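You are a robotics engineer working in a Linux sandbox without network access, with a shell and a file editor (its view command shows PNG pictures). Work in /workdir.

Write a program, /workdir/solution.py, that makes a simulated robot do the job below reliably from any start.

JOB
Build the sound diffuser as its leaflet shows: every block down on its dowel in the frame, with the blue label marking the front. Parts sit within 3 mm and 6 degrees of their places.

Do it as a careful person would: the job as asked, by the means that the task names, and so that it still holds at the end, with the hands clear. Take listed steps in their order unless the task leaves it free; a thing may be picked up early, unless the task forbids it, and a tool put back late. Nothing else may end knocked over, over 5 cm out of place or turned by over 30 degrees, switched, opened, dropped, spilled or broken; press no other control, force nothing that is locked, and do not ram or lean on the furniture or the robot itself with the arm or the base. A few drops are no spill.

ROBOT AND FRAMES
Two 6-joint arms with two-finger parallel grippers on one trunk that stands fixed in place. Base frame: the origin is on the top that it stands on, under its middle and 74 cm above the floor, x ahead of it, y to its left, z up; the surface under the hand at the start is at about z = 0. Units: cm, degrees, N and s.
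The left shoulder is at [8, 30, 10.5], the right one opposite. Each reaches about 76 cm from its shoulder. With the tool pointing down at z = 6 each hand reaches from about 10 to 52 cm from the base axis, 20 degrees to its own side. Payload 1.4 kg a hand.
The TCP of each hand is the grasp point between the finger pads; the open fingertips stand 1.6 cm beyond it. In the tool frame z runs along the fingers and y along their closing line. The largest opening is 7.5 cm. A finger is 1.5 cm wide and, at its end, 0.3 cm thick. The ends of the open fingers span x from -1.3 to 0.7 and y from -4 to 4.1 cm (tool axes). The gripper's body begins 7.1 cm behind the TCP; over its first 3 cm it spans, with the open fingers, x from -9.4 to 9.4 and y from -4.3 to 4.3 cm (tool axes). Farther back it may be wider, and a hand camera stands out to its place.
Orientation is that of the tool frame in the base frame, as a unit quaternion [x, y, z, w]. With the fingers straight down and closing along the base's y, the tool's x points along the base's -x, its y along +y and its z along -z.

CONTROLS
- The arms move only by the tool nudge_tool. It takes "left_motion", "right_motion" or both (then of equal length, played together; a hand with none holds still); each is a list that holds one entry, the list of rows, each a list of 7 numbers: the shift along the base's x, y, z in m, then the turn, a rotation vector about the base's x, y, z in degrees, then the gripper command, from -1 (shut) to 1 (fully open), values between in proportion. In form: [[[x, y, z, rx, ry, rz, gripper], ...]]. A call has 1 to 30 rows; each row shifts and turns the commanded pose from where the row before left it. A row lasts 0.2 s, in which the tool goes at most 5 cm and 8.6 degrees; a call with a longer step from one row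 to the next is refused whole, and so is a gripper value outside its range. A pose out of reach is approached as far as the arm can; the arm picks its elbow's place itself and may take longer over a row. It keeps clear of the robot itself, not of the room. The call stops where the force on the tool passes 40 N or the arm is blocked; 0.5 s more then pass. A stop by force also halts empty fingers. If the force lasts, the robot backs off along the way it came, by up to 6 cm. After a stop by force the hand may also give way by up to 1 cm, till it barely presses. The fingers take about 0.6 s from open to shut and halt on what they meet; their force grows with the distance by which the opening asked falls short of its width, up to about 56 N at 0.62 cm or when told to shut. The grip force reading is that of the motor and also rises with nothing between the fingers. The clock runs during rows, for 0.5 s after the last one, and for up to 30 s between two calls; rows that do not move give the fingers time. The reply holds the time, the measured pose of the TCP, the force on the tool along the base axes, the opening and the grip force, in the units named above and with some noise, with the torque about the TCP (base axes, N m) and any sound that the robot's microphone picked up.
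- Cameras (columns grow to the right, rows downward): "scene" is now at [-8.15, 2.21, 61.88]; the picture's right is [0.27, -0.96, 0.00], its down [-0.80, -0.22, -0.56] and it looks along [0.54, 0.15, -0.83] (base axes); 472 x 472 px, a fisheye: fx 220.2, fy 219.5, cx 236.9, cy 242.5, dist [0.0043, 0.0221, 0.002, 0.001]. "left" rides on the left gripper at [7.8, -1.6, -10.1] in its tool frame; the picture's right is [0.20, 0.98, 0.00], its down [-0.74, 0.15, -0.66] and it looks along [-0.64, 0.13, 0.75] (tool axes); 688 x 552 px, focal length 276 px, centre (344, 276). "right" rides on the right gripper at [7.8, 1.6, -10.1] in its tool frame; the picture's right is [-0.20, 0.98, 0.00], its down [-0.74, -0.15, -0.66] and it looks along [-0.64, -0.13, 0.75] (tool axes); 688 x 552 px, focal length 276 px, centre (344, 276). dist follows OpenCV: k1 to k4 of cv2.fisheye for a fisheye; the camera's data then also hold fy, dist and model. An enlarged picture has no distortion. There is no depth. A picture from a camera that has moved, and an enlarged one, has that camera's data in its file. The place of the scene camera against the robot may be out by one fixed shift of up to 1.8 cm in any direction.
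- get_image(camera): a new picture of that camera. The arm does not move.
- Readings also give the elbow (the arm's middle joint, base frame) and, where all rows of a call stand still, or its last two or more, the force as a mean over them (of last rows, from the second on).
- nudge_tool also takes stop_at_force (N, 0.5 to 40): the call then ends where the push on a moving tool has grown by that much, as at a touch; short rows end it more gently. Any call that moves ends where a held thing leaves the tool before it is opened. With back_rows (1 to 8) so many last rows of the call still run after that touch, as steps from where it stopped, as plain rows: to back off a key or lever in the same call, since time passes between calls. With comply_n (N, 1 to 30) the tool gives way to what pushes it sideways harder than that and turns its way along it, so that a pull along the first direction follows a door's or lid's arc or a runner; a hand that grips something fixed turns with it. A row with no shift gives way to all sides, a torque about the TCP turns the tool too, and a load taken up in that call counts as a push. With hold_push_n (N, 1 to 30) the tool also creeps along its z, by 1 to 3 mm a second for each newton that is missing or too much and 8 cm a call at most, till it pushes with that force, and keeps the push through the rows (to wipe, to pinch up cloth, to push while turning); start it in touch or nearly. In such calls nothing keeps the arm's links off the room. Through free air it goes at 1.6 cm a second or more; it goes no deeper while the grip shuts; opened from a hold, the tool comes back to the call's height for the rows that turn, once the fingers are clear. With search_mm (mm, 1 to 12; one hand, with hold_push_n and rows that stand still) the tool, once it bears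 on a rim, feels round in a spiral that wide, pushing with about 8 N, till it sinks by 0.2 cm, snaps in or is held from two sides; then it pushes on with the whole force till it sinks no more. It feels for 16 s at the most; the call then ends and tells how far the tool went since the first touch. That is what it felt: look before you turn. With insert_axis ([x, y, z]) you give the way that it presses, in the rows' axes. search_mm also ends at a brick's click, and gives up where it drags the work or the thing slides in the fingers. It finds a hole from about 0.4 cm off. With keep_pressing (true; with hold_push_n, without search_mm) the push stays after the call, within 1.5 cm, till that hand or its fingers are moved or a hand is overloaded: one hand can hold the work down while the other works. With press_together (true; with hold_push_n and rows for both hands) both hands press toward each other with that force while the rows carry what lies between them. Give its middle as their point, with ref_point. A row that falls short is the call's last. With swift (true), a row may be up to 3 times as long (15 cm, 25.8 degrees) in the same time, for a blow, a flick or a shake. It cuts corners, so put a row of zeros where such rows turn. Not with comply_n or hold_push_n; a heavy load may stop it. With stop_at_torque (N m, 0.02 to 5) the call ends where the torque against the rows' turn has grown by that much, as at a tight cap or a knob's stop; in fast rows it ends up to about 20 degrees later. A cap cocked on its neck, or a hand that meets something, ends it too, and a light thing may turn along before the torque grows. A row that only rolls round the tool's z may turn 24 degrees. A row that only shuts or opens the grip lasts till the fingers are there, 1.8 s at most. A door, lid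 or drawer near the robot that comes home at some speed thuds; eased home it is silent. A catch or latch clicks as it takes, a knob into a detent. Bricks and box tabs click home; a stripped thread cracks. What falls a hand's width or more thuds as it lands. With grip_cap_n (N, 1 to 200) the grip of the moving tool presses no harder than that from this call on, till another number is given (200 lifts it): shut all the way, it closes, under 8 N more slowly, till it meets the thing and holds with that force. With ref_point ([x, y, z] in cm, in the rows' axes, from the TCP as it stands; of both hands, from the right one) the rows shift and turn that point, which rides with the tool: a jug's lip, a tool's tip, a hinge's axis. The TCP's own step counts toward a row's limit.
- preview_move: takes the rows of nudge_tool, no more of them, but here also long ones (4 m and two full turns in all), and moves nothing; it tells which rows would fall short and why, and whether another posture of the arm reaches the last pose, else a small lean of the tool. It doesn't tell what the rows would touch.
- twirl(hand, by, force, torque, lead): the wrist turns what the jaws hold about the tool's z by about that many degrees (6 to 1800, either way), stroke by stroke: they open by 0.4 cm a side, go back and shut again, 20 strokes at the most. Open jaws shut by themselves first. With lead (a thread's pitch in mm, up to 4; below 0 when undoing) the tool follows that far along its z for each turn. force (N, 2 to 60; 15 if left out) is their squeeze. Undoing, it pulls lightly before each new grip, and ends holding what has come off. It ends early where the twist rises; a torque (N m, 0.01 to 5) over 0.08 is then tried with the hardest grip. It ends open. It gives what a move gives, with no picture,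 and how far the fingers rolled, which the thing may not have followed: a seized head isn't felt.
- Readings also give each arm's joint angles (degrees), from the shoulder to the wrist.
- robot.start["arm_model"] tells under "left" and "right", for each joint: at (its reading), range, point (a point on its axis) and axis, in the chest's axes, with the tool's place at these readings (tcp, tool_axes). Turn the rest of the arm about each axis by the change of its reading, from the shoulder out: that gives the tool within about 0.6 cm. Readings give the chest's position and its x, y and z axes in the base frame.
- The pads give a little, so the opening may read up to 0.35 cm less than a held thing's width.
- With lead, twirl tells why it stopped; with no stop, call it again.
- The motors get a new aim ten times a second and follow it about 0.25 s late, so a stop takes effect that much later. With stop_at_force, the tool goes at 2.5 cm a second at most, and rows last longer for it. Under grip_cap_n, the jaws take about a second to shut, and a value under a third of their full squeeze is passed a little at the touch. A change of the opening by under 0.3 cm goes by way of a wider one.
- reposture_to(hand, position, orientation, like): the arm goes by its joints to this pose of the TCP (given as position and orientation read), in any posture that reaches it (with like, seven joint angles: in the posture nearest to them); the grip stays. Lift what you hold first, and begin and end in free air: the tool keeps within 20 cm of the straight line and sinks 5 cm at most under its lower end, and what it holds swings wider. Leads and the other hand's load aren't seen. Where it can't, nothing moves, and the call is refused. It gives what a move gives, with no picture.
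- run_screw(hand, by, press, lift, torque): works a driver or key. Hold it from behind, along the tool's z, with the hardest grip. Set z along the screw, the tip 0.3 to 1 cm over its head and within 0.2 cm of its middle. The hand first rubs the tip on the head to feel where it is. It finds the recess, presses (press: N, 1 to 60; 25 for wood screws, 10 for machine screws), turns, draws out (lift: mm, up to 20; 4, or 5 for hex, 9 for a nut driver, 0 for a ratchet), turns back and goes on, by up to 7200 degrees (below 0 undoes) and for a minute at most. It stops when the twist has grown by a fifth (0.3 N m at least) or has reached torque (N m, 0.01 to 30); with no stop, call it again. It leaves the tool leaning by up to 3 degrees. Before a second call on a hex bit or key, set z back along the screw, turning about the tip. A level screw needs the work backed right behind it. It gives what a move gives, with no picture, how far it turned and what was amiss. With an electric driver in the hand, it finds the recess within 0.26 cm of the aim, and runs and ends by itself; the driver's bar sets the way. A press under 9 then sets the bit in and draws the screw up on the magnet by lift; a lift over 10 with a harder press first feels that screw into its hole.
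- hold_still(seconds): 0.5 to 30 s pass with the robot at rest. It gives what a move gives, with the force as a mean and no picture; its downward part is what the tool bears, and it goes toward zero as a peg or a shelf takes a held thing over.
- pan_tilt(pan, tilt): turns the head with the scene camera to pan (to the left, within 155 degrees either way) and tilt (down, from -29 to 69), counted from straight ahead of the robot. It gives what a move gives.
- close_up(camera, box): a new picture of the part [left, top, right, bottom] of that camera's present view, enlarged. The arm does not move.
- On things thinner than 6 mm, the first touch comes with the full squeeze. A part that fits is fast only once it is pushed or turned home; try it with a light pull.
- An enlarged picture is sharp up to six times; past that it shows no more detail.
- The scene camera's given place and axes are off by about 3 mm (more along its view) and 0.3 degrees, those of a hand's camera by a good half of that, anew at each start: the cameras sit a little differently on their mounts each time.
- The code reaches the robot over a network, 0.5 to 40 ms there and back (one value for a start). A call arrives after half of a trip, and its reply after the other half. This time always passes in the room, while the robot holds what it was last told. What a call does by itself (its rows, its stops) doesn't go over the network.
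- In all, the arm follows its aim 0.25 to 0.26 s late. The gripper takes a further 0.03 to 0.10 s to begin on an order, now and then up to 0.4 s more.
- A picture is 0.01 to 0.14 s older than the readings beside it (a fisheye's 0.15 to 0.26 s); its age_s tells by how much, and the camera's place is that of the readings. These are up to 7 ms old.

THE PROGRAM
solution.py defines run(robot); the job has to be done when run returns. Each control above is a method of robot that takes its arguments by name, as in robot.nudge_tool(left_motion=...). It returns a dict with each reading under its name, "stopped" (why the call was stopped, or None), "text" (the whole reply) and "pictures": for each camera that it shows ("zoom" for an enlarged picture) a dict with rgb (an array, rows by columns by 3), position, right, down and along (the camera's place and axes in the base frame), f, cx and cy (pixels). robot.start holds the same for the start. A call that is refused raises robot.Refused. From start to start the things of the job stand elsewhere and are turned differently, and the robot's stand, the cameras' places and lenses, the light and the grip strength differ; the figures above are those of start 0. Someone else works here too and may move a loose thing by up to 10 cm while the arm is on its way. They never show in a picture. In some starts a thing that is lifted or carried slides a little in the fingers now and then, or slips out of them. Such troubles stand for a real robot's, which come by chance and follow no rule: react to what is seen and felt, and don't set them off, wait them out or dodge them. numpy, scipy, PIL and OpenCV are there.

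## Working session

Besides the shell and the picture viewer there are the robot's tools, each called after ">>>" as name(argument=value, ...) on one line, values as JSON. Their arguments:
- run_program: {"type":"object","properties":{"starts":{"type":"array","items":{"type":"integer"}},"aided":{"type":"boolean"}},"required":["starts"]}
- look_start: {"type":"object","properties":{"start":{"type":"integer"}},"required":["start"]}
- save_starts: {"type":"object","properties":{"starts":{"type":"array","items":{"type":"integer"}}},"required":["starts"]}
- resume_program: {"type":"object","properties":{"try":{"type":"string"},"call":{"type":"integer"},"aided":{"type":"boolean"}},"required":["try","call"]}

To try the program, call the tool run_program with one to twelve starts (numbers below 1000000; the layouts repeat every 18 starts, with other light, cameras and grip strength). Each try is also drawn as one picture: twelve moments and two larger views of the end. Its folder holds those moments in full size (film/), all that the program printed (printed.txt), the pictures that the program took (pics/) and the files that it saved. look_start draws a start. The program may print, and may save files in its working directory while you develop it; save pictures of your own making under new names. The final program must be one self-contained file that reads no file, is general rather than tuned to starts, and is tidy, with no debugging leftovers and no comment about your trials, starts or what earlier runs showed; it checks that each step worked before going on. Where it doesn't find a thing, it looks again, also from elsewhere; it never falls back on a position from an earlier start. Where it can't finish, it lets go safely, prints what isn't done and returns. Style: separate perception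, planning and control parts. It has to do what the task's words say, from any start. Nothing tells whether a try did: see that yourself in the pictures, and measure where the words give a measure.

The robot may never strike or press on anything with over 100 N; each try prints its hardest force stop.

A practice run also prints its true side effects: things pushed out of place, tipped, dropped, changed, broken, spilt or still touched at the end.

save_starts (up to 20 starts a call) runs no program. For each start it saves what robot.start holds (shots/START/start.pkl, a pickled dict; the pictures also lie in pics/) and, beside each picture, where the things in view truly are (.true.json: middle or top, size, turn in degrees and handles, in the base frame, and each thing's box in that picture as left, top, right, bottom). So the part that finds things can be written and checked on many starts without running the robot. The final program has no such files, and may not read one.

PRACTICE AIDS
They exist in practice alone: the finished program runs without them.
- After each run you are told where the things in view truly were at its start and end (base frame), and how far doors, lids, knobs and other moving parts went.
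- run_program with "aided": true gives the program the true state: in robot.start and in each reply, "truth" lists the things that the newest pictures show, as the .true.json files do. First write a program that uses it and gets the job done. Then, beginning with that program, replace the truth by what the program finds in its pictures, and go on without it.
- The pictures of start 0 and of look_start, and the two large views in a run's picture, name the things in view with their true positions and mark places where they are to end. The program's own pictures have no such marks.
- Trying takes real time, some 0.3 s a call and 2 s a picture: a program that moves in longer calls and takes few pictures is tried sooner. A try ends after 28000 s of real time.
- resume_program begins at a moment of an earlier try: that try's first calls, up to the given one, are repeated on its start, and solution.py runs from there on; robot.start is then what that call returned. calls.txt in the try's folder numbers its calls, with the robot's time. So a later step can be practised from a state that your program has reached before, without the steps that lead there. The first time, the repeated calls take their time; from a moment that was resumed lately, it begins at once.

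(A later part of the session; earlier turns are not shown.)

```bash
cd /workdir && cat src/a_base.py src/b_kit.py src/c_kin.py
```

```text
"""Builds the sound diffuser: twenty blocks go onto the dowels of the frame, as the leaflet shows."""
import itertools
from dataclasses import dataclass, field, replace
from functools import cached_property, lru_cache

import cv2
import numpy as np
from scipy.optimize import linear_sum_assignment
from scipy.spatial.transform import Rotation


# ======================================================================================
# Geometry (centimetres and degrees)
# ======================================================================================

def turn(vector):
    """Rotation matrix of a rotation vector."""
    return cv2.Rodrigues(np.radians(np.asarray(vector, float)))[0]


def turn_vector(matrix):
    return Rotation.from_matrix(matrix[:3, :3]).as_rotvec(degrees=True)


def pose(rotation=None, position=(0, 0, 0)):
    result = np.eye(4)
    if rotation is not None:
        result[:3, :3] = rotation
    result[:3, 3] = position
    return result


def flat_pose(x, y, z=0.0, yaw=0.0):
    return pose(turn([0, 0, yaw]), [x, y, z])


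def inverse(transform):
    return pose(transform[:3, :3].T, -transform[:3, :3].T @ transform[:3, 3])


def apply(transform, points):
    return np.asarray(points, float) @ transform[:3, :3].T + transform[:3, 3]


def moved(transform, shift=(0, 0, 0), spin=(0, 0, 0)):
    """The pose shifted along, and turned in place about, the outer axes."""
    return pose(turn(spin) @ transform[:3, :3], transform[:3, 3] + shift)


def difference(goal, start):
    """Shift and turn (six numbers) that lead from one pose to the other."""
    return np.r_[goal[:3, 3] - start[:3, 3], turn_vector(goal[:3, :3] @ start[:3, :3].T)]


def yaw_of(transform):
    return np.degrees(np.arctan2(transform[1, 0], transform[0, 0]))


def lean_of(transform):
    """Angle between the pose's z axis and the vertical."""
    return np.degrees(np.arccos(np.clip(transform[2, 2], -1, 1)))


def wrap(angle, period=360.0):
    return (angle + period / 2) % period - period / 2


def unit(vectors):
    return vectors / (np.linalg.norm(vectors, axis=-1, keepdims=True) + 1e-12)


def length(vector):
    return float(np.linalg.norm(vector))


CORNER_SIGNS = np.array(list(itertools.product((-1, 1), repeat=3)), float)
BOX_EDGES = np.array([(a, a | bit) for a in range(8) for bit in (1, 2, 4) if not a & bit])


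@dataclass
class Box:
    """A cuboid, given by the pose of its middle and its half sizes."""
    pose: np.ndarray
    half: np.ndarray

    def corners(self):
        return apply(self.pose, CORNER_SIGNS * self.half)

    def edges(self):
        return self.corners()[BOX_EDGES]

    def distance(self, points):
        """Signed distance of points from the surface."""
        beyond = np.abs((points - self.pose[:3, 3]) @ self.pose[:3, :3]) - self.half
        return np.linalg.norm(np.maximum(beyond, 0), axis=-1) + np.minimum(beyond.max(axis=-1), 0)

    def hides(self, eye, points, grow=-0.01):
        """Which of the points lie behind the box as seen from the eye."""
        start = (eye - self.pose[:3, 3]) @ self.pose[:3, :3]
        ray = (points - eye) @ self.pose[:3, :3] + 1e-12
        a, b = (-self.half - grow - start) / ray, (self.half + grow - start) / ray
        enter, leave = np.minimum(a, b).max(axis=-1), np.maximum(a, b).min(axis=-1)
        return (enter < leave) & (enter < 1) & (leave > 0)


# ======================================================================================
# Model of the kit. The frame's own axes: x along its rows, y from the label to the back.
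# ======================================================================================

CREAM, ORANGE, RED, BLACK, GREEN, BLUE, WHITE, OTHER = range(8)
KINDS = (CREAM, ORANGE, RED, BLACK)     # in the order of the leaflet's steps
NAMES = ("cream", "orange", "red", "black")
HEIGHTS = (2.8, 4.8, 6.8, 8.8)
WIDTH = 3.8
COLUMNS, ROWS, PITCH = 5, 4, 3.85
CELLS = list(itertools.product(range(COLUMNS), range(ROWS)))
OUTER, INNER = np.array([11.075, 9.55]), np.array([9.675, 7.75])
FLOOR, RIM, DOWEL_TOP, DOWEL_RADIUS = 1.2, 2.2, 2.5, 0.39
LABEL_HALF = 3.5
LEAFLET_LEAN = 15.0


def cell_centre(cell):
    return (np.array(cell) - [(COLUMNS - 1) / 2, (ROWS - 1) / 2]) * PITCH


def seat(cell, kind):
    """Pose in the frame of a block that is down on its dowel."""
    return flat_pose(*cell_centre(cell), FLOOR + HEIGHTS[kind] / 2)


def block_box(kind, where):
    return Box(where, np.array([WIDTH, WIDTH, HEIGHTS[kind]]) / 2)


def frame_boxes():
    middle, thick = (OUTER + INNER) / 2, (OUTER - INNER) / 2
    boxes = [Box(flat_pose(0, 0, FLOOR / 2), np.r_[OUTER, FLOOR / 2])]
    for side in (-1, 1):
        boxes.append(Box(flat_pose(side * middle[0], 0, RIM / 2), np.array([thick[0], OUTER[1], RIM / 2])))
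        boxes.append(Box(flat_pose(0, side * middle[1], RIM / 2), np.array([OUTER[0], thick[1], RIM / 2])))
    return boxes


@dataclass
class Shape:
    """Points on the edges of a thing, the edges' directions there, and its solid parts."""
    points: np.ndarray
    tangents: np.ndarray
    boxes: list

    @staticmethod
    def of(edges, boxes, spacing=0.25):
        points, tangents = [], []
        for a, b in edges:
            count = max(1, round(length(b - a) / spacing) - 1)
            points.append(a + np.linspace(0, 1, count + 2)[1:-1, None] * (b - a))
            tangents.append(np.tile(unit(b - a), (count, 1)))
        return Shape(np.vstack(points), np.vstack(tangents), boxes)


def block_shape(kind):
    box = block_box(kind, np.eye(4))
    return Shape.of(box.edges(), [box])


def frame_shape(seated):
    """The frame with the blocks (a box for each filled cell) that sit in it."""
    edges = []
    for half, z in ((OUTER, RIM), (INNER, RIM), (INNER, FLOOR)):
        ring = np.c_[half * [[1, 1], [-1, 1], [-1, -1], [1, -1], [1, 1]], np.full(5, z)]
        edges += zip(ring, ring[1:])
    angles = np.linspace(0, 2 * np.pi, 13)
    circle = DOWEL_RADIUS * np.c_[np.cos(angles), np.sin(angles)]
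    for cell in CELLS:
        if cell in seated:
            edges += list(seated[cell].edges())
        else:
            ring = np.c_[cell_centre(cell) + circle, np.full(len(circle), DOWEL_TOP - 0.12)]
            edges += zip(ring, ring[1:])
    return Shape.of(edges, frame_boxes() + list(seated.values()))


@dataclass(eq=False)
class Block:
    """A block's z axis runs from the end with the hole to the other end."""
    kind: int
    pose: np.ndarray

    @property
    def box(self):
        return block_box(self.kind, self.pose)


@dataclass
class World:
    """What is known of the table."""
    frame: np.ndarray = None
    pattern: dict = None                            # cell: kind of block
    leaflet: Box = None
    room: "Room" = None
    loose: list = field(default_factory=list)
    seated: dict = field(default_factory=dict)      # cell: box in the frame's axes

    def assembly(self):
        return [Box(self.frame @ box.pose, box.half) for box in frame_boxes() + list(self.seated.values())]

    def loose_boxes(self, without=None):
        return [block.box for block in self.loose if block is not without]

    def open_cells(self, kind):
        return [cell for cell in CELLS if self.pattern[cell] == kind and cell not in self.seated]

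    def missing(self, kind):
        return len(self.open_cells(kind)) - sum(block.kind == kind for block in self.loose)


# ======================================================================================
# Model of the robot
# ======================================================================================

TOOL_DOWN = np.diag([-1.0, 1.0, -1.0])
FULL_OPENING = 7.5
FINGER_TIP = np.array([0.35, 0.0, 1.6])
# Outline of a finger in the tool's x and z, with its thickness there.
FINGER_FRONT = np.array([[0.7, 1.55, 0.3], [0.8, -1.8, 0.95], [1.0, -4.6, 2.4], [1.0, -6.6, 2.4]])
FINGER_BACK = np.array([[-0.1, 1.55, 0.3], [-3.3, -1.8, 0.95], [-7.6, -4.6, 2.4], [-9.4, -5.0, 2.4]])
GRIPPER_BODY = Box(flat_pose(-4.3, 0, -7.6), np.array([5.1, 4.5, 1.2]))


def tool_pose(position, heading, tilt):
    """Fingers down, then swung out by tilt towards the heading."""
    return pose(turn([0, 0, heading]) @ turn([0, -tilt, 0]) @ TOOL_DOWN, position)


def finger_corners(opening, side):
    outline = np.vstack([FINGER_FRONT, FINGER_BACK])
    return np.vstack([np.c_[outline[:, 0], side * (opening / 2 + part * outline[:, 2]), outline[:, 1]]
                      for part in (0, 1)])


class Kinematics:
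    """One arm: a turning base, three joints that pitch, one that swings sideways and one that rolls."""
    JOINTS = [0, 1, 3, 4, 5, 6]
    SQUARE = np.array([0.0, 0.0, 90.0, 90.0, 90.0, 0.0])    # here all axes lie along the base's

    def __init__(self, start, hand):
        model = start["arm_model"][hand]
        chest = pose(np.array(start["chest axes"]).T, start["chest position"])
        self.range = np.array(model["range"])[self.JOINTS]
        self.points = apply(chest, model["point"])[self.JOINTS]
        self.axes = unit(np.array(model["axis"])[self.JOINTS] @ chest[:3, :3].T)
        tool = chest @ pose(Rotation.from_matrix(np.array(model["tool_axes"]).T).as_matrix(), model["tcp"])
        links = self.links(self.SQUARE - np.array(model["at"])[self.JOINTS])
        self.points = np.array([apply(link, point) for link, point in zip(links, self.points)])
        self.axes = np.round([link[:3, :3] @ axis for link, axis in zip(links, self.axes)])
        self.tool = links[-1] @ tool
        self.wrist = np.r_[self.points[5, :2], self.points[4, 2]]
        self.base = self.points[0]

    def links(self, angles):
        chain, result = np.eye(4), []
        for angle, point, axis in zip(angles, self.points, self.axes):
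            rotation = turn(axis * angle)
            chain = chain @ pose(rotation, point - rotation @ point)
            result.append(chain)
        return result

    def forward(self, joints):
        return self.links(joints - self.SQUARE)[-1] @ self.tool

    def skeleton(self, joints):
        """Shoulder, elbow, end of the forearm, wrist motor and wrist."""
        links = self.links(joints - self.SQUARE)
        motor = self.wrist + [5.5, 0, 0]
        return np.array([self.points[1], apply(links[1], self.points[2]), apply(links[2], self.points[3]),
                         apply(links[3], motor), apply(links[3], self.wrist)])

    def solve(self, tool):
        """Joint angles for a tool pose, whatever their ranges; None if the arm is too short."""
        motion = tool @ inverse(self.tool)
        wrist = apply(motion, self.wrist) - self.base
        heading = np.arctan2(wrist[1], wrist[0])
        m = turn([0, 0, -np.degrees(heading)]) @ motion[:3, :3]
        pitch, roll = np.arctan2(m[0, 2], m[2, 2]), np.arctan2(m[1, 0], m[1, 1])
        swing = -np.arcsin(np.clip(m[1, 2], -1, 1))
        # In the arm's plane a point is the complex number height + i * reach.
        shoulder, elbow, end, middle = (complex(p[2], p[0]) for p in
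                                        np.vstack([self.points[1:4], self.wrist]) - self.base)
        upper, fore = elbow - shoulder, end - elbow
        span = complex(wrist[2], np.hypot(*wrist[:2])) - (middle - end) * np.exp(1j * pitch) - shoulder
        cosine = (abs(span) ** 2 - abs(upper) ** 2 - abs(fore) ** 2) / (2 * abs(upper) * abs(fore))
        if abs(cosine) > 1:
            return None
        bend = np.arccos(cosine) - np.angle(fore / upper)
        lift = np.angle(span / (upper + fore * np.exp(1j * bend)))
        angles = np.degrees([heading, lift, bend, pitch - lift - bend, swing, roll])
        return self.SQUARE + angles * self.axes.sum(axis=1)

    def margin(self, joints):
        """How far the joints are from the nearest end of a range, or from a stretched elbow."""
        if joints is None:
            return -90.0
        return min(np.min(joints - self.range[:, 0]), np.min(self.range[:, 1] - joints), (joints[2] - 28) / 3)


def spheres_along(a, b, radius, spacing):
    count = int(length(np.subtract(b, a)) / spacing) + 2
    return np.c_[np.linspace(a, b, count), np.full(count, radius)]


def box_along(a, b, radius):
    along = unit(b - a)
    side = unit(np.cross(along, [0.01, 0.0, 1.0]))
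    return Box(pose(np.c_[along, side, np.cross(along, side)], (a + b) / 2), np.array([length(b - a) / 2, 0, 0]) + radius)


@lru_cache(maxsize=None)
def hand_spheres(opening, camera_side):
    """Spheres (x, y, z, radius) in the tool's axes that cover the hand, with more margin away from the tips."""
    parts = []
    for level in (0, 0.25, 0.5, 0.75, 1, 1.33, 1.67, 2, 3):
        front, back = (np.array([np.interp(level, range(4), column) for column in edge.T])
                       for edge in (FINGER_FRONT, FINGER_BACK))
        for side, thickness in itertools.product((-1, 1), (0, front[2])):
            y = side * (opening / 2 + thickness)
            parts.append(spheres_along([front[0], y, front[1]], [back[0], y, back[1]], 0.25 + 0.15 * level, 1.3))
    for y, z in itertools.product(np.linspace(-4.3, 4.3, 7), (-6.6, -8.5)):
        parts.append(spheres_along([-9.3, y, z], [0.7, y, z], 0.9, 1.6))
    camera = [8.5, 1.75 * camera_side, -11.0]
    parts += [[[*camera, 2.4]], spheres_along([-2, 0, -12.2], camera, 1.4, 1.5),
              spheres_along([-4.4, 0, -11], [-4.4, 0, -17], 4.0, 3)]
    return np.vstack(parts)


class ArmModel:
    """An arm's shape, and where its tool truly is for a reading, as learnt from the hand's camera."""
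    # Unknowns: six joint offsets, sag of three joints, shift of the arm's base, shift of the camera.
    SPREAD = np.array([1.2, 1.2, 1.2, 1.5, 1.5, 1.5, 0.5, 0.5, 0.5, 0.8, 0.8, 0.2, 0.12, 0.12, 0.12])
    NOISE = np.array([0.15, 0.15, 0.12, 0.35, 0.35, 0.35])

    def __init__(self, start, hand):
        self.hand, self.kinematics = hand, Kinematics(start, hand)
        self.mount = inverse(self.read(start)) @ camera_pose(start["pictures"][hand])
        self.errors, self.doubt = np.zeros(len(self.SPREAD)), np.diag(self.SPREAD ** 2)

    def read(self, reply):
        return pose(Rotation.from_quat(reply[self.hand + "_orientation"]).as_matrix(),
                    reply[self.hand + "_position"])

    def true_pose(self, reading, errors=None):
        errors = self.errors if errors is None else errors
        joints = self.kinematics.solve(reading)
        if joints is None:
            return moved(reading, errors[9:12])
        reach = np.linalg.norm((self.kinematics.skeleton(joints) - self.kinematics.base)[:, :2], axis=1)
        joints = joints + errors[:6]
        joints[1:4] += errors[6:9] * (reach[4] - reach[:3]) / [30, 25, 7]
        return moved(self.kinematics.forward(joints), errors[9:12])

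    def reading_for(self, tool):
        reading = tool
        for _ in range(3):
            error = difference(tool, self.true_pose(reading))
            reading = moved(reading, error[:3], error[3:])
        return reading

    def camera(self, reading, errors=None):
        errors = self.errors if errors is None else errors
        return self.true_pose(reading, errors) @ moved(self.mount, errors[12:])

    def learn(self, reading, camera):
        """Takes in where the camera truly was at this reading (a Kalman filter's step)."""
        expected = self.camera(reading)
        slopes = np.array([difference(self.camera(reading, self.errors + step), expected)
                           for step in 0.01 * np.eye(len(self.errors))]).T / 0.01
        gain = self.doubt @ slopes.T @ np.linalg.inv(slopes @ self.doubt @ slopes.T + np.diag(self.NOISE ** 2))
        self.errors = self.errors + gain @ difference(camera, expected)
        self.doubt = self.doubt - gain @ slopes @ self.doubt

    def joints(self, tool):
        """The joint readings, to a fraction of a degree, that put the tool at a true pose."""
        joints = self.kinematics.solve(pose(tool[:3, :3], tool[:3, 3] - self.errors[9:12]))
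        return None if joints is None else joints - self.offsets()

    def tool(self, joints):
        return moved(self.kinematics.forward(joints + self.offsets()), self.errors[9:12])

    def skeleton(self, joints):
        return self.kinematics.skeleton(joints + self.offsets()) + self.errors[9:12]

    def offsets(self):
        return self.errors[:6] + np.r_[0, self.errors[6:8], 0, 0, 0]

    def margin(self, tool):
        return self.kinematics.margin(self.joints(tool))

    @property
    def base(self):
        return np.r_[self.kinematics.base[:2] + self.errors[9:11], 0]

    def heading_to(self, point):
        return np.degrees(np.arctan2(point[1] - self.base[1], point[0] - self.base[0]))

    def pedestal(self):
        return Box(flat_pose(*self.base[:2], 7), np.array([4.0, 4.0, 7.0]))

    def spheres(self, tool, opening):
        local = hand_spheres(round(opening, 1), np.sign(self.mount[1, 3]))
        return np.c_[apply(tool, local[:, :3]), local[:, 3]]

    def boxes(self, joints):
        """The whole arm, roughly."""
        shoulder, elbow, end, motor, wrist = self.skeleton(joints)
        tool = self.tool(joints)
        return [self.pedestal(), box_along(shoulder, elbow, 3.6), box_along(elbow, end + [0, 0, 3], 5.0),
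                box_along(motor, wrist, 4.0), Box(tool @ flat_pose(-4.3, 0, -7), np.array([5.5, 6.5, 9.0])),
                Box(tool @ flat_pose(5, self.mount[1, 3], -11.3), np.array([5.8, 2.2, 2.2]))]
```

```bash
cd /workdir && cat src/d_see.py
```

```text
# ======================================================================================
# Perception
# ======================================================================================

TABLE_COLOUR = np.array([84.0, 96.0, 82.0])
EDGE_DIRECTIONS = 12


def camera_pose(picture):
    axes = np.array([picture["right"], picture["down"], picture["along"]]).T
    return pose(Rotation.from_matrix(axes).as_matrix(), picture["position"])


def colour_gain(rgb):
    """Factors that take a camera's colour cast and brightness out, judged by the green table top."""
    pixels = cv2.blur(rgb, (5, 5)).reshape(-1, 3).astype(float)
    green = (pixels[:, 1] > 35) & (pixels[:, 1] ** 2 > 1.2 * pixels[:, 0] * pixels[:, 2])
    green &= (pixels[:, 1] > 0.98 * pixels[:, 0]) & (pixels[:, 1] > 0.98 * pixels[:, 2])
    return TABLE_COLOUR / np.median(pixels[green], axis=0) if green.sum() > 500 else np.ones(3)


def stitch(pictures):
    """One picture out of enlarged ones that were taken from the same place."""
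    f = float(np.mean([p["f"] for p in pictures]))
    low = np.min([np.array([-p["cx"], -p["cy"]]) / p["f"] for p in pictures], axis=0)
    high = np.max([(np.array(p["rgb"].shape[1::-1]) - [p["cx"], p["cy"]]) / p["f"] for p in pictures], axis=0)
    size, centre, total = tuple(int(v) for v in (high - low) * f), -low * f, 0
    for p in pictures:
        rows, columns = (np.minimum(np.arange(n), np.arange(n)[::-1]) for n in p["rgb"].shape[:2])
        weight = np.minimum.outer(rows, columns)[..., None].astype(np.float32) ** 2
        scale = f / p["f"]
        warp = np.c_[scale * np.eye(2), centre - 0.5 - scale * (np.array([p["cx"], p["cy"]]) - 0.5)]
        total = total + cv2.warpAffine(np.dstack([p["rgb"] * weight, weight]), warp, size)
    rgb = np.rint(total[..., :3] / (total[..., 3:] + 1e-6)).astype(np.uint8)
    return {**pictures[0], "f": f, "cx": centre[0], "cy": centre[1], "rgb": rgb, "covered": total[..., 3] > 4}


class View:
    """A pinhole picture with its camera, its edges and its colours."""

    def __init__(self, picture, where, gain):
        self.rgb, self.pose, self.gain = picture["rgb"], where, gain
        self.f, self.centre = picture["f"], np.array([picture["cx"], picture["cy"]]) - 0.5
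        self.size = np.array(self.rgb.shape[1::-1])
        self.usable = np.zeros(self.rgb.shape[:2], np.uint8)
        self.usable[3:-3, 3:-3] = 1
        self.usable &= picture.get("covered", True)

    @property
    def eye(self):
        return self.pose[:3, 3]

    def project(self, points):
        local = (points - self.eye) @ self.pose[:3, :3]
        return local[..., :2] / np.maximum(local[..., 2:], 0.3) * self.f + self.centre

    def rays(self, pixels):
        flat = (np.asarray(pixels, float) - self.centre) / self.f
        return np.concatenate([flat, np.ones_like(flat[..., :1])], axis=-1) @ self.pose[:3, :3].T

    def on_plane(self, pixels, height):
        rays = self.rays(pixels)
        return self.eye + rays * (height - self.eye[2]) / np.minimum(rays[..., 2:], -0.05)

    def lookup(self, image, pixels, layer=None):
        index = np.clip(np.rint(pixels), 0, self.size - 1).astype(int)
        return image[index[..., 1], index[..., 0]] if layer is None else image[layer, index[..., 1], index[..., 0]]

    def paint(self, image, corners, value, grow=0):
        """Fills the outline of a convex body."""
        outline = cv2.convexHull(np.rint(np.clip(self.project(corners), -2e4, 2e4)).astype(np.int32))
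        cv2.fillConvexPoly(image, outline, value)
        if grow:
            cv2.polylines(image, [outline], True, value, 2 * grow)

    def from_above(self, image, grid, height):
        """The image sampled at a grid of x, y positions on a level plane."""
        pixels = self.project(np.dstack([grid, np.full(grid.shape[:2], height)]))
        return cv2.remap(image.astype(np.float32), pixels.astype(np.float32), None, cv2.INTER_LINEAR)

    def sees(self, points, blockers=(), grow=0.1):
        visible = self.lookup(self.usable, self.project(points)) > 0
        for box in blockers:
            visible[visible] = ~box.hides(self.eye, points[visible], grow)
        return visible

    @cached_property
    def gradients(self):
        """Colour gradients along x and y, and the contrast that counts as clear at each pixel."""
        smooth = cv2.GaussianBlur(self.rgb.astype(np.float32), (0, 0), 0.9)
        clear = 0.35 * np.sqrt(cv2.blur(smooth.max(axis=2), (7, 7)) + 10)
        return cv2.Sobel(smooth, -1, 1, 0) / 8, cv2.Sobel(smooth, -1, 0, 1) / 8, clear

    @cached_property
    def edge_layers(self):
        """For each direction of a line, how clearly such a line passes near each pixel."""
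        gx, gy, clear = self.gradients
        xx, xy, yy = (gx * gx).sum(axis=2), (gx * gy).sum(axis=2), (gy * gy).sum(axis=2)
        layers = []
        for angle in np.arange(EDGE_DIRECTIONS) * np.pi / EDGE_DIRECTIONS:
            c, s = float(np.cos(angle)), float(np.sin(angle))
            along = np.abs(c * c * xx + 2 * c * s * xy + s * s * yy)
            contrast = np.maximum(np.sqrt(np.abs(xx + yy - along)) - 2.5 * np.sqrt(along) - 1, 0)
            layers.append(cv2.GaussianBlur(contrast / (contrast + clear), (0, 0), 1.3))
        return np.array(layers)

    def edges_across(self, pixels, normals, reach):
        """Offsets and weights of the edges that cross each pixel's normal."""
        steps = np.arange(-reach - 1, reach + 2)
        line = pixels[:, None] + normals[:, None] * steps[:, None]
        side = (normals[:, ::-1] * [1.5, -1.5])[:, None]
        gx, gy, clear = (sum(cv2.remap(image, (line + k * side).astype(np.float32), None, cv2.INTER_CUBIC,
                                       borderMode=cv2.BORDER_REPLICATE) for k in (-1, 0, 1)) / 3
                         for image in self.gradients)
        nx, ny = normals.T[:, :, None, None]
        across, along = np.linalg.norm(gx * nx + gy * ny, axis=2), np.linalg.norm(gy * nx - gx * ny, axis=2)
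        before, here, after = across[:, :-2], across[:, 1:-1], across[:, 2:]
        contrast = np.maximum(here - 2 * along[:, 1:-1] - 0.5, 0) * ((here > before) & (here >= after))
        fraction = 0.5 * (before - after) / np.minimum(before - 2 * here + after, -1e-6)
        return steps[1:-1] + np.clip(fraction, -0.5, 0.5), contrast / (contrast + clear[:, 1:-1])

    @cached_property
    def colours(self):
        """The colour class of each pixel."""
        smooth = cv2.GaussianBlur(self.rgb.astype(np.float32), (0, 0), 1.2) * self.gain.astype(np.float32)
        red, green, blue = cv2.split(smooth + 3)
        warm, yellow = np.log(red / green), np.log(green / blue)
        return np.select([(yellow < -0.2) & (warm < -0.1) & (blue > 45),
                          (warm > 0.4) & (yellow > 0.7 * warm),
                          (warm > 0.4) | ((warm > 0.28) & (yellow < 0.5 * warm)),
                          (warm > 0.07) & (yellow > 0.22) & (red > 50),
                          (warm < -0.055) & (yellow > 0.03) & (green > 33),
                          green < 100,
                          yellow < 0.22], [BLUE, ORANGE, RED, CREAM, GREEN, BLACK, WHITE], OTHER).astype(np.uint8)


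@dataclass
class Fit:
    pose: np.ndarray
    support: float      # share of the visible edge points that lie on an edge of the picture
    count: int          # number of visible edge points


def align_edges(offsets, weights, jacobian, spread, state, search):
    """The change of pose that brings most edge points onto edges, and how well each then lies."""
    starts, widths = [np.zeros(6)], (1.6, 1.2, 1.0, 0.8, 0.8)
    if search:
        reach = offsets.shape[1] // 2
        near = cv2.GaussianBlur(cv2.dilate(weights.astype(np.float32), np.ones((1, 3))), (9, 1), 1.5)
        some = np.arange(0, len(jacobian), 1 + len(jacobian) // 300)
        random = np.random.default_rng(0)
        trials = random.normal(size=(3000, 6)) * spread * random.uniform(0.4, 1.3, (3000, 1)) - state
        index = np.clip(np.rint(trials @ jacobian[some].T).astype(int) + reach, 0, 2 * reach)
        starts += list(trials[np.argsort(-near[some, index].sum(axis=1))[:8]])
        widths = (3, 3, 2.5, 2, 2, 1.5, 1.5, 1.2)
    strongest = np.argsort(-weights, axis=1)[:, :8]
    offsets, weights = np.take_along_axis(offsets, strongest, 1), np.take_along_axis(weights, strongest, 1)
    results = []
    for change in starts:
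        for width in widths:
            match = weights * np.exp(-0.5 * ((offsets - (jacobian @ change)[:, None]) / width) ** 2)
            total = match.sum(axis=1)
            trust = total / (total + 0.15) / (2 * width ** 2)
            target = (match * offsets).sum(axis=1) / (total + 1e-9)
            change = np.linalg.solve(jacobian.T @ (jacobian * trust[:, None]) + np.diag(spread ** -2.0),
                                     jacobian.T @ (trust * target) - state / spread ** 2)
        results.append((change, match.max(axis=1)))
    return max(results, key=lambda r: r[1].sum() - 0.5 * np.sum(((state + r[0]) / spread) ** 2))


def fit_pose(view, shape, guess, spread, blockers=(), pivot=None, search=True):
    """Fits a shape's edges to a picture. Spread is the guess's error along and about the pivot's axes."""
    spread, state = np.asarray(spread, float), np.zeros(6)
    pivot = pose(position=guess[:3, 3]) if pivot is None else pivot
    relative = inverse(pivot) @ guess

    def placed(values):
        return pivot @ pose(turn(values[3:]), values[:3]) @ relative

    for wide in (True, False, False) if search else (False, False):
        where = placed(state)
        visible = view.sees(apply(where, shape.points), blockers)
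        for box in shape.boxes:
            visible[visible] = ~box.hides(apply(inverse(where), view.eye), shape.points[visible])
        points = shape.points[visible]
        if len(points) < 12:
            return Fit(guess, 0.0, 0)
        pixels = view.project(apply(where, points))
        along = unit(view.project(apply(where, points + 0.01 * shape.tangents[visible])) - pixels)
        normals = along[:, ::-1] * [-1, 1]
        jacobian = np.array([((view.project(apply(placed(state + step), points)) - pixels) * normals).sum(axis=1)
                             for step in 1e-3 * np.eye(6)]).T * 1e3
        reach = int(np.clip(3 * np.median(np.linalg.norm(jacobian * spread, axis=1)), 5, 90)) if wide else 5
        change, match = align_edges(*view.edges_across(pixels, normals, reach), jacobian, spread, state, wide)
        state = state + change
    return Fit(placed(state), float(np.mean(match > 0.22)), len(points))


def face_points(half, fractions=(-0.7, 0.0, 0.7)):
    """Points spread over the faces of a box, with the faces' normals."""
    grid = np.array([np.roll([side, a, b], axis) for axis in range(3) for side in (-1.0, 1.0)
                     for a in fractions for b in fractions])
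    return grid * half, np.trunc(grid)


def colour_share(view, block, blockers=()):
    """How much of the block's visible surface has its colour, and how much of its near side is visible."""
    points, normals = face_points(block.box.half, np.linspace(-0.8, 0.8, 5))
    points = apply(block.pose, points)
    area = np.prod(block.box.half) / (np.abs(normals) @ block.box.half)
    weight = area * np.maximum((unit(view.eye - points) * (normals @ block.pose[:3, :3].T)).sum(axis=1), 0)
    visible = weight * view.sees(points, blockers)
    right = view.lookup(view.colours, view.project(points)) == block.kind
    return float((visible * right).sum() / (visible.sum() + 1e-9)), float(visible.sum() / weight.sum())


# ---- the frame and the leaflet -------------------------------------------------------

GRID_STEP, GRID_CORNER = 0.5, np.array([-10.0, -90.0])
GRID = GRID_CORNER + GRID_STEP * np.dstack(np.meshgrid(np.arange(200), np.arange(380)))


def find_frame(view):
    """The pose of the empty frame: a rectangle of pale wood with a blue label on one long side."""
    wood = view.from_above(np.isin(view.colours, (CREAM, BLUE)), GRID, RIM)
    label = view.from_above(view.colours == BLUE, GRID, RIM)
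    patch = GRID_STEP * np.dstack(np.meshgrid(np.arange(-36, 37), np.arange(-36, 37)))
    guesses = []
    for yaw in range(0, 360, 4):
        local = patch @ turn([0, 0, yaw])[:2, :2]
        beyond = (np.abs(local) - OUTER).max(axis=2)
        inside, around = beyond < 0, (beyond > 0.3) & (beyond < 2.5)
        front = (np.abs(local[..., 0]) < LABEL_HALF) & (np.abs(local[..., 1] + (OUTER[1] + INNER[1]) / 2) < 1.2)
        score = cv2.filter2D(wood, -1, inside / inside.sum() - around / around.sum())
        score += cv2.filter2D(label, -1, 0.5 * front / front.sum())
        _, best, _, (column, row) = cv2.minMaxLoc(score)
        guesses.append((best, flat_pose(*GRID[row, column], 0, yaw)))
    best, guess = max(guesses, key=lambda g: g[0])
    fit = fit_pose(view, frame_shape({}), guess, [0.6, 0.6, 0.5, 0.2, 0.2, 3])
    front = np.c_[np.linspace(-3, 3, 25), np.full(25, -(OUTER[1] + INNER[1]) / 2), np.full(25, RIM)]
    labelled = np.mean(view.lookup(view.colours, view.project(apply(fit.pose, front))) == BLUE) > 0.2
    return fit.pose if best > 0.5 and fit.support > 0.5 and labelled else None


def four_corners(contour):
    """Corners of a four-sided outline, from the lower left one counter-clockwise; else None."""
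    hull = cv2.convexHull(contour)
    corners = cv2.approxPolyDP(hull, 0.03 * cv2.arcLength(hull, True), True)[:, 0].astype(np.float32)
    if len(corners) != 4 or abs(cv2.contourArea(contour) / cv2.contourArea(corners) - 1) > 0.1:
        return None
    spokes = corners - corners.mean(axis=0)
    return corners[np.argsort(-np.arctan2(spokes[:, 1], spokes[:, 0]))]


def read_panel(view, corners):
    """The kind of block in each cell, if this outline is the leaflet's drawing from above."""
    outline = (OUTER * [[-1, -1], [1, -1], [1, 1], [-1, 1]]).astype(np.float32)
    patch = np.array(list(itertools.product(np.linspace(-1, 1, 5), repeat=2)))
    for first in range(4):
        to_picture = cv2.getPerspectiveTransform(outline, np.roll(corners, first, axis=0))
        label = patch * [LABEL_HALF - 0.8, 0.3] - [0, (OUTER[1] + INNER[1]) / 2]
        spots = np.array([cell_centre(cell) + patch for cell in CELLS] + [label])
        samples = view.lookup(cv2.blur(view.rgb, (3, 3)), cv2.perspectiveTransform(spots, to_picture)) * view.gain
        red, green, blue = np.median(samples, axis=1).T + 3
        if blue[-1] < 1.2 * red[-1] or np.median(samples.std(axis=1).max(axis=1)) > 8:
            continue
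        warm, yellow = np.log(red / green)[:-1], np.log(green / blue)[:-1]
        kinds = np.where(warm > 0.36, np.where(yellow > 0.7 * warm, ORANGE, RED),
                         np.where(green[:-1] > 0.65 * green[:-1].max(), CREAM, BLACK))
        if all(np.sum(kinds == kind) == len(CELLS) // len(KINDS) for kind in KINDS):
            return dict(zip(CELLS, kinds.tolist()))
    return None


def paper_mask(view):
    """Where the picture shows white paper."""
    smooth = cv2.GaussianBlur(view.rgb.astype(np.float32), (0, 0), 0.7) * view.gain
    return ((smooth.min(axis=2) > 85) & (smooth.min(axis=2) > 0.72 * smooth.max(axis=2))).astype(np.uint8)


def find_panel(view):
    """The corners of the leaflet's drawing from above and the pattern that it shows; else None."""
    size = max(3, int(view.f / 130))
    drawn = cv2.morphologyEx(1 - paper_mask(view), cv2.MORPH_OPEN, np.ones((size | 1, size | 1), np.uint8))
    for contour in cv2.findContours(drawn, cv2.RETR_LIST, cv2.CHAIN_APPROX_SIMPLE)[0]:
        corners = four_corners(contour) if cv2.contourArea(contour) > (0.06 * view.f) ** 2 else None
        pattern = None if corners is None else read_panel(view, corners)
        if pattern:
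            return corners, pattern
    return None


def leaflet_box(view, corners):
    """A slab whose face is the leaflet's plane, found from where the paper ends below the drawing."""
    to_picture = cv2.getPerspectiveTransform(np.float32([[0, 0], [1, 0], [1, 1], [0, 1]]), corners)
    pixels = cv2.perspectiveTransform(np.dstack(np.meshgrid(np.linspace(0, 1, 15), np.linspace(-0.3, 0, 40))),
                                      to_picture)
    foot = view.on_plane(pixels[view.lookup(paper_mask(view), pixels).argmax(axis=0), np.arange(15)], 0.3)
    left, right = view.on_plane(corners[:2], 0.3)
    heading = np.degrees(np.arctan2(*(right - left)[1::-1])) + 90
    nearest = foot[np.argsort(foot @ turn([0, 0, heading])[:, 0])[3]]
    face = flat_pose(*nearest[:2], 0, heading) @ pose(turn([0, LEAFLET_LEAN, 0]))
    return Box(face @ flat_pose(15, 0, 15), np.array([15.0, 100.0, 25.0]))


class Room:
    """Distances from the table's edges, where the walls are, and from the other things that lie on it."""
    CLUTTER_HEIGHT = 3.0

    def __init__(self, view, known):
        green = cv2.morphologyEx((view.colours == GREEN).astype(np.uint8), cv2.MORPH_OPEN, np.ones((7, 7)))
        plan = (view.from_above(green & view.usable, GRID, 0.0) > 0.5).astype(np.uint8)
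        _, labels, stats, _ = cv2.connectedComponentsWithStats(plan)
        table = np.zeros_like(plan)
        cv2.fillConvexPoly(table, cv2.convexHull(cv2.findNonZero(plan & (stats[labels, 4] > 150))), 1)
        strange = view.usable & (view.colours != GREEN)
        for box in known:
            view.paint(strange, box.corners(), 0, grow=6)
        strange = cv2.morphologyEx(strange, cv2.MORPH_OPEN, np.ones((9, 9)))
        free = (view.from_above(strange, GRID, 1.0) < 0.5).astype(np.uint8) | (1 - table)
        self.to_edge, self.to_clutter = (GRID_STEP * cv2.distanceTransform(image, cv2.DIST_L2, 5)
                                         for image in (table, free))

    def distances(self, points):
        index = np.rint((points[..., :2] - GRID_CORNER) / GRID_STEP).astype(int)
        column, row = np.moveaxis(np.clip(index, 0, np.array(GRID.shape[1::-1]) - 1), -1, 0)
        above = np.maximum(points[..., 2] - self.CLUTTER_HEIGHT, 0)
        return self.to_edge[row, column], np.hypot(self.to_clutter[row, column], above)


# ---- loose blocks --------------------------------------------------------------------

ON_TABLE = [0.25, 0.25, 0.05, 0.1, 0.1, 5]


def score_guesses(view, kind, rotation, centres, free):
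    """How well a block in this attitude matches the edges and colours at each of the centres."""
    half = block_box(kind, None).half
    points, normals = face_points(half, (-0.6, 0.6))
    points, normals = points @ rotation.T, normals @ rotation.T
    towards = unit(view.eye - centres)
    pixels = view.project(centres[:, None] + points)
    weight = np.maximum(towards @ normals.T, 0)
    shown = weight * view.lookup(free, pixels)
    colour = (shown * (view.lookup(view.colours, pixels) == kind)).sum(axis=1) / (shown + 0.1 * weight).sum(axis=1)
    likely = colour > 0.45
    ends = view.project(centres[likely, None] + (CORNER_SIGNS * half) @ rotation.T)[:, BOX_EDGES]
    run = ends[:, :, 1] - ends[:, :, 0]
    layer = np.rint(np.arctan2(run[..., 1], run[..., 0]) * EDGE_DIRECTIONS / np.pi).astype(int) % EDGE_DIRECTIONS
    pixels = ends[:, :, :1] + run[:, :, None] * np.array([0.15, 0.38, 0.62, 0.85])[:, None]
    facing = ((towards[likely] @ rotation)[:, None] * CORNER_SIGNS[BOX_EDGES].mean(axis=1)).max(axis=2) > 0
    shown = facing[..., None] * view.lookup(free, pixels)
    edges = (shown * view.lookup(view.edge_layers, pixels, layer[..., None])).sum(axis=(1, 2))
    scores = np.zeros(len(centres))
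    scores[likely] = colour[likely] * edges / (shown.sum(axis=(1, 2)) + 4)
    return scores


def overlaps(box, others, depth=0.4):
    points = apply(box.pose, np.vstack([face_points(box.half, (-0.95, 0, 0.95))[0], np.zeros(3)]))
    return any(other.distance(points).min() < -depth for other in others)


def judge_block(view, kind, guess, spread, blockers, search=True):
    """The block fitted near a guess, and how well the picture bears it out (0 to 1)."""
    fit = fit_pose(view, block_shape(kind), guess, spread, blockers, search=search)
    block = Block(kind, fit.pose)
    colour, _ = colour_share(view, block, blockers)
    return block, fit.support * min(1.0, colour / 0.85) * fit.count / (fit.count + 8)


def resting_attitudes(kind, lying):
    """Attitudes of a block on a level surface, each with the height of its middle."""
    if lying:
        return [(turn([0, 0, yaw]) @ turn([0, 90, 0]), WIDTH / 2) for yaw in range(0, 180, 9)]
    return [(turn([0, 0, yaw]), HEIGHTS[kind] / 2) for yaw in range(0, 90, 9)]


def guess_blocks(view, kind, attitudes, known, possible, count):
    """The likeliest poses of further blocks of one kind, where the known things don't explain the picture."""
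    free = view.usable.copy()
    for box in known:
        view.paint(free, box.corners(), 0, grow=1)
    stride = max(2, round(view.f / 220))
    patches = cv2.blur(((view.colours == kind) & (free > 0)).astype(np.float32), (9 * stride, 9 * stride))
    pixels = np.argwhere(patches[::stride, ::stride] > 0.2)[:, ::-1] * stride
    scores, poses = [], []
    for rotation, height in attitudes:
        centres = view.on_plane(pixels, height)
        centres = centres[possible(centres)]
        score = score_guesses(view, kind, rotation, centres, free)
        for index in np.argsort(-score)[:40 * count]:
            scores.append(score[index])
            poses.append(pose(rotation, centres[index]))
    guesses = []
    for index in np.argsort(scores)[::-1]:
        if scores[index] < 0.08 or len(guesses) == count:
            break
        if all(length(poses[index][:3, 3] - other[:3, 3]) > 1.2 for other in guesses):
            guesses.append(poses[index])
    return guesses


def find_blocks(view, world, possible, lying=False):
    """Adds the blocks that the world still lacks, the clearest first."""
    for needed in (0.72, 0.62, 0.55):
        known = world.assembly() + world.loose_boxes()
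        found = [judge_block(view, kind, guess, ON_TABLE, known)
                 for kind in KINDS if world.missing(kind) > 0
                 for guess in guess_blocks(view, kind, resting_attitudes(kind, lying), known, possible,
                                           2 * world.missing(kind) + 3)]
        for block, quality in sorted(found, key=lambda f: -f[1]):
            if (quality > needed and world.missing(block.kind) > 0
                    and not overlaps(block.box, world.assembly() + world.loose_boxes())):
                world.loose.append(block)
                block.q = quality  # DEV
        world.rej = [(b.kind, b.pose[:2, 3].round(1).tolist(), round(q, 2)) for b, q in found if q > .35 and not overlaps(b.box, world.loose_boxes())] + getattr(world, 'rej', [])  # DEV
```

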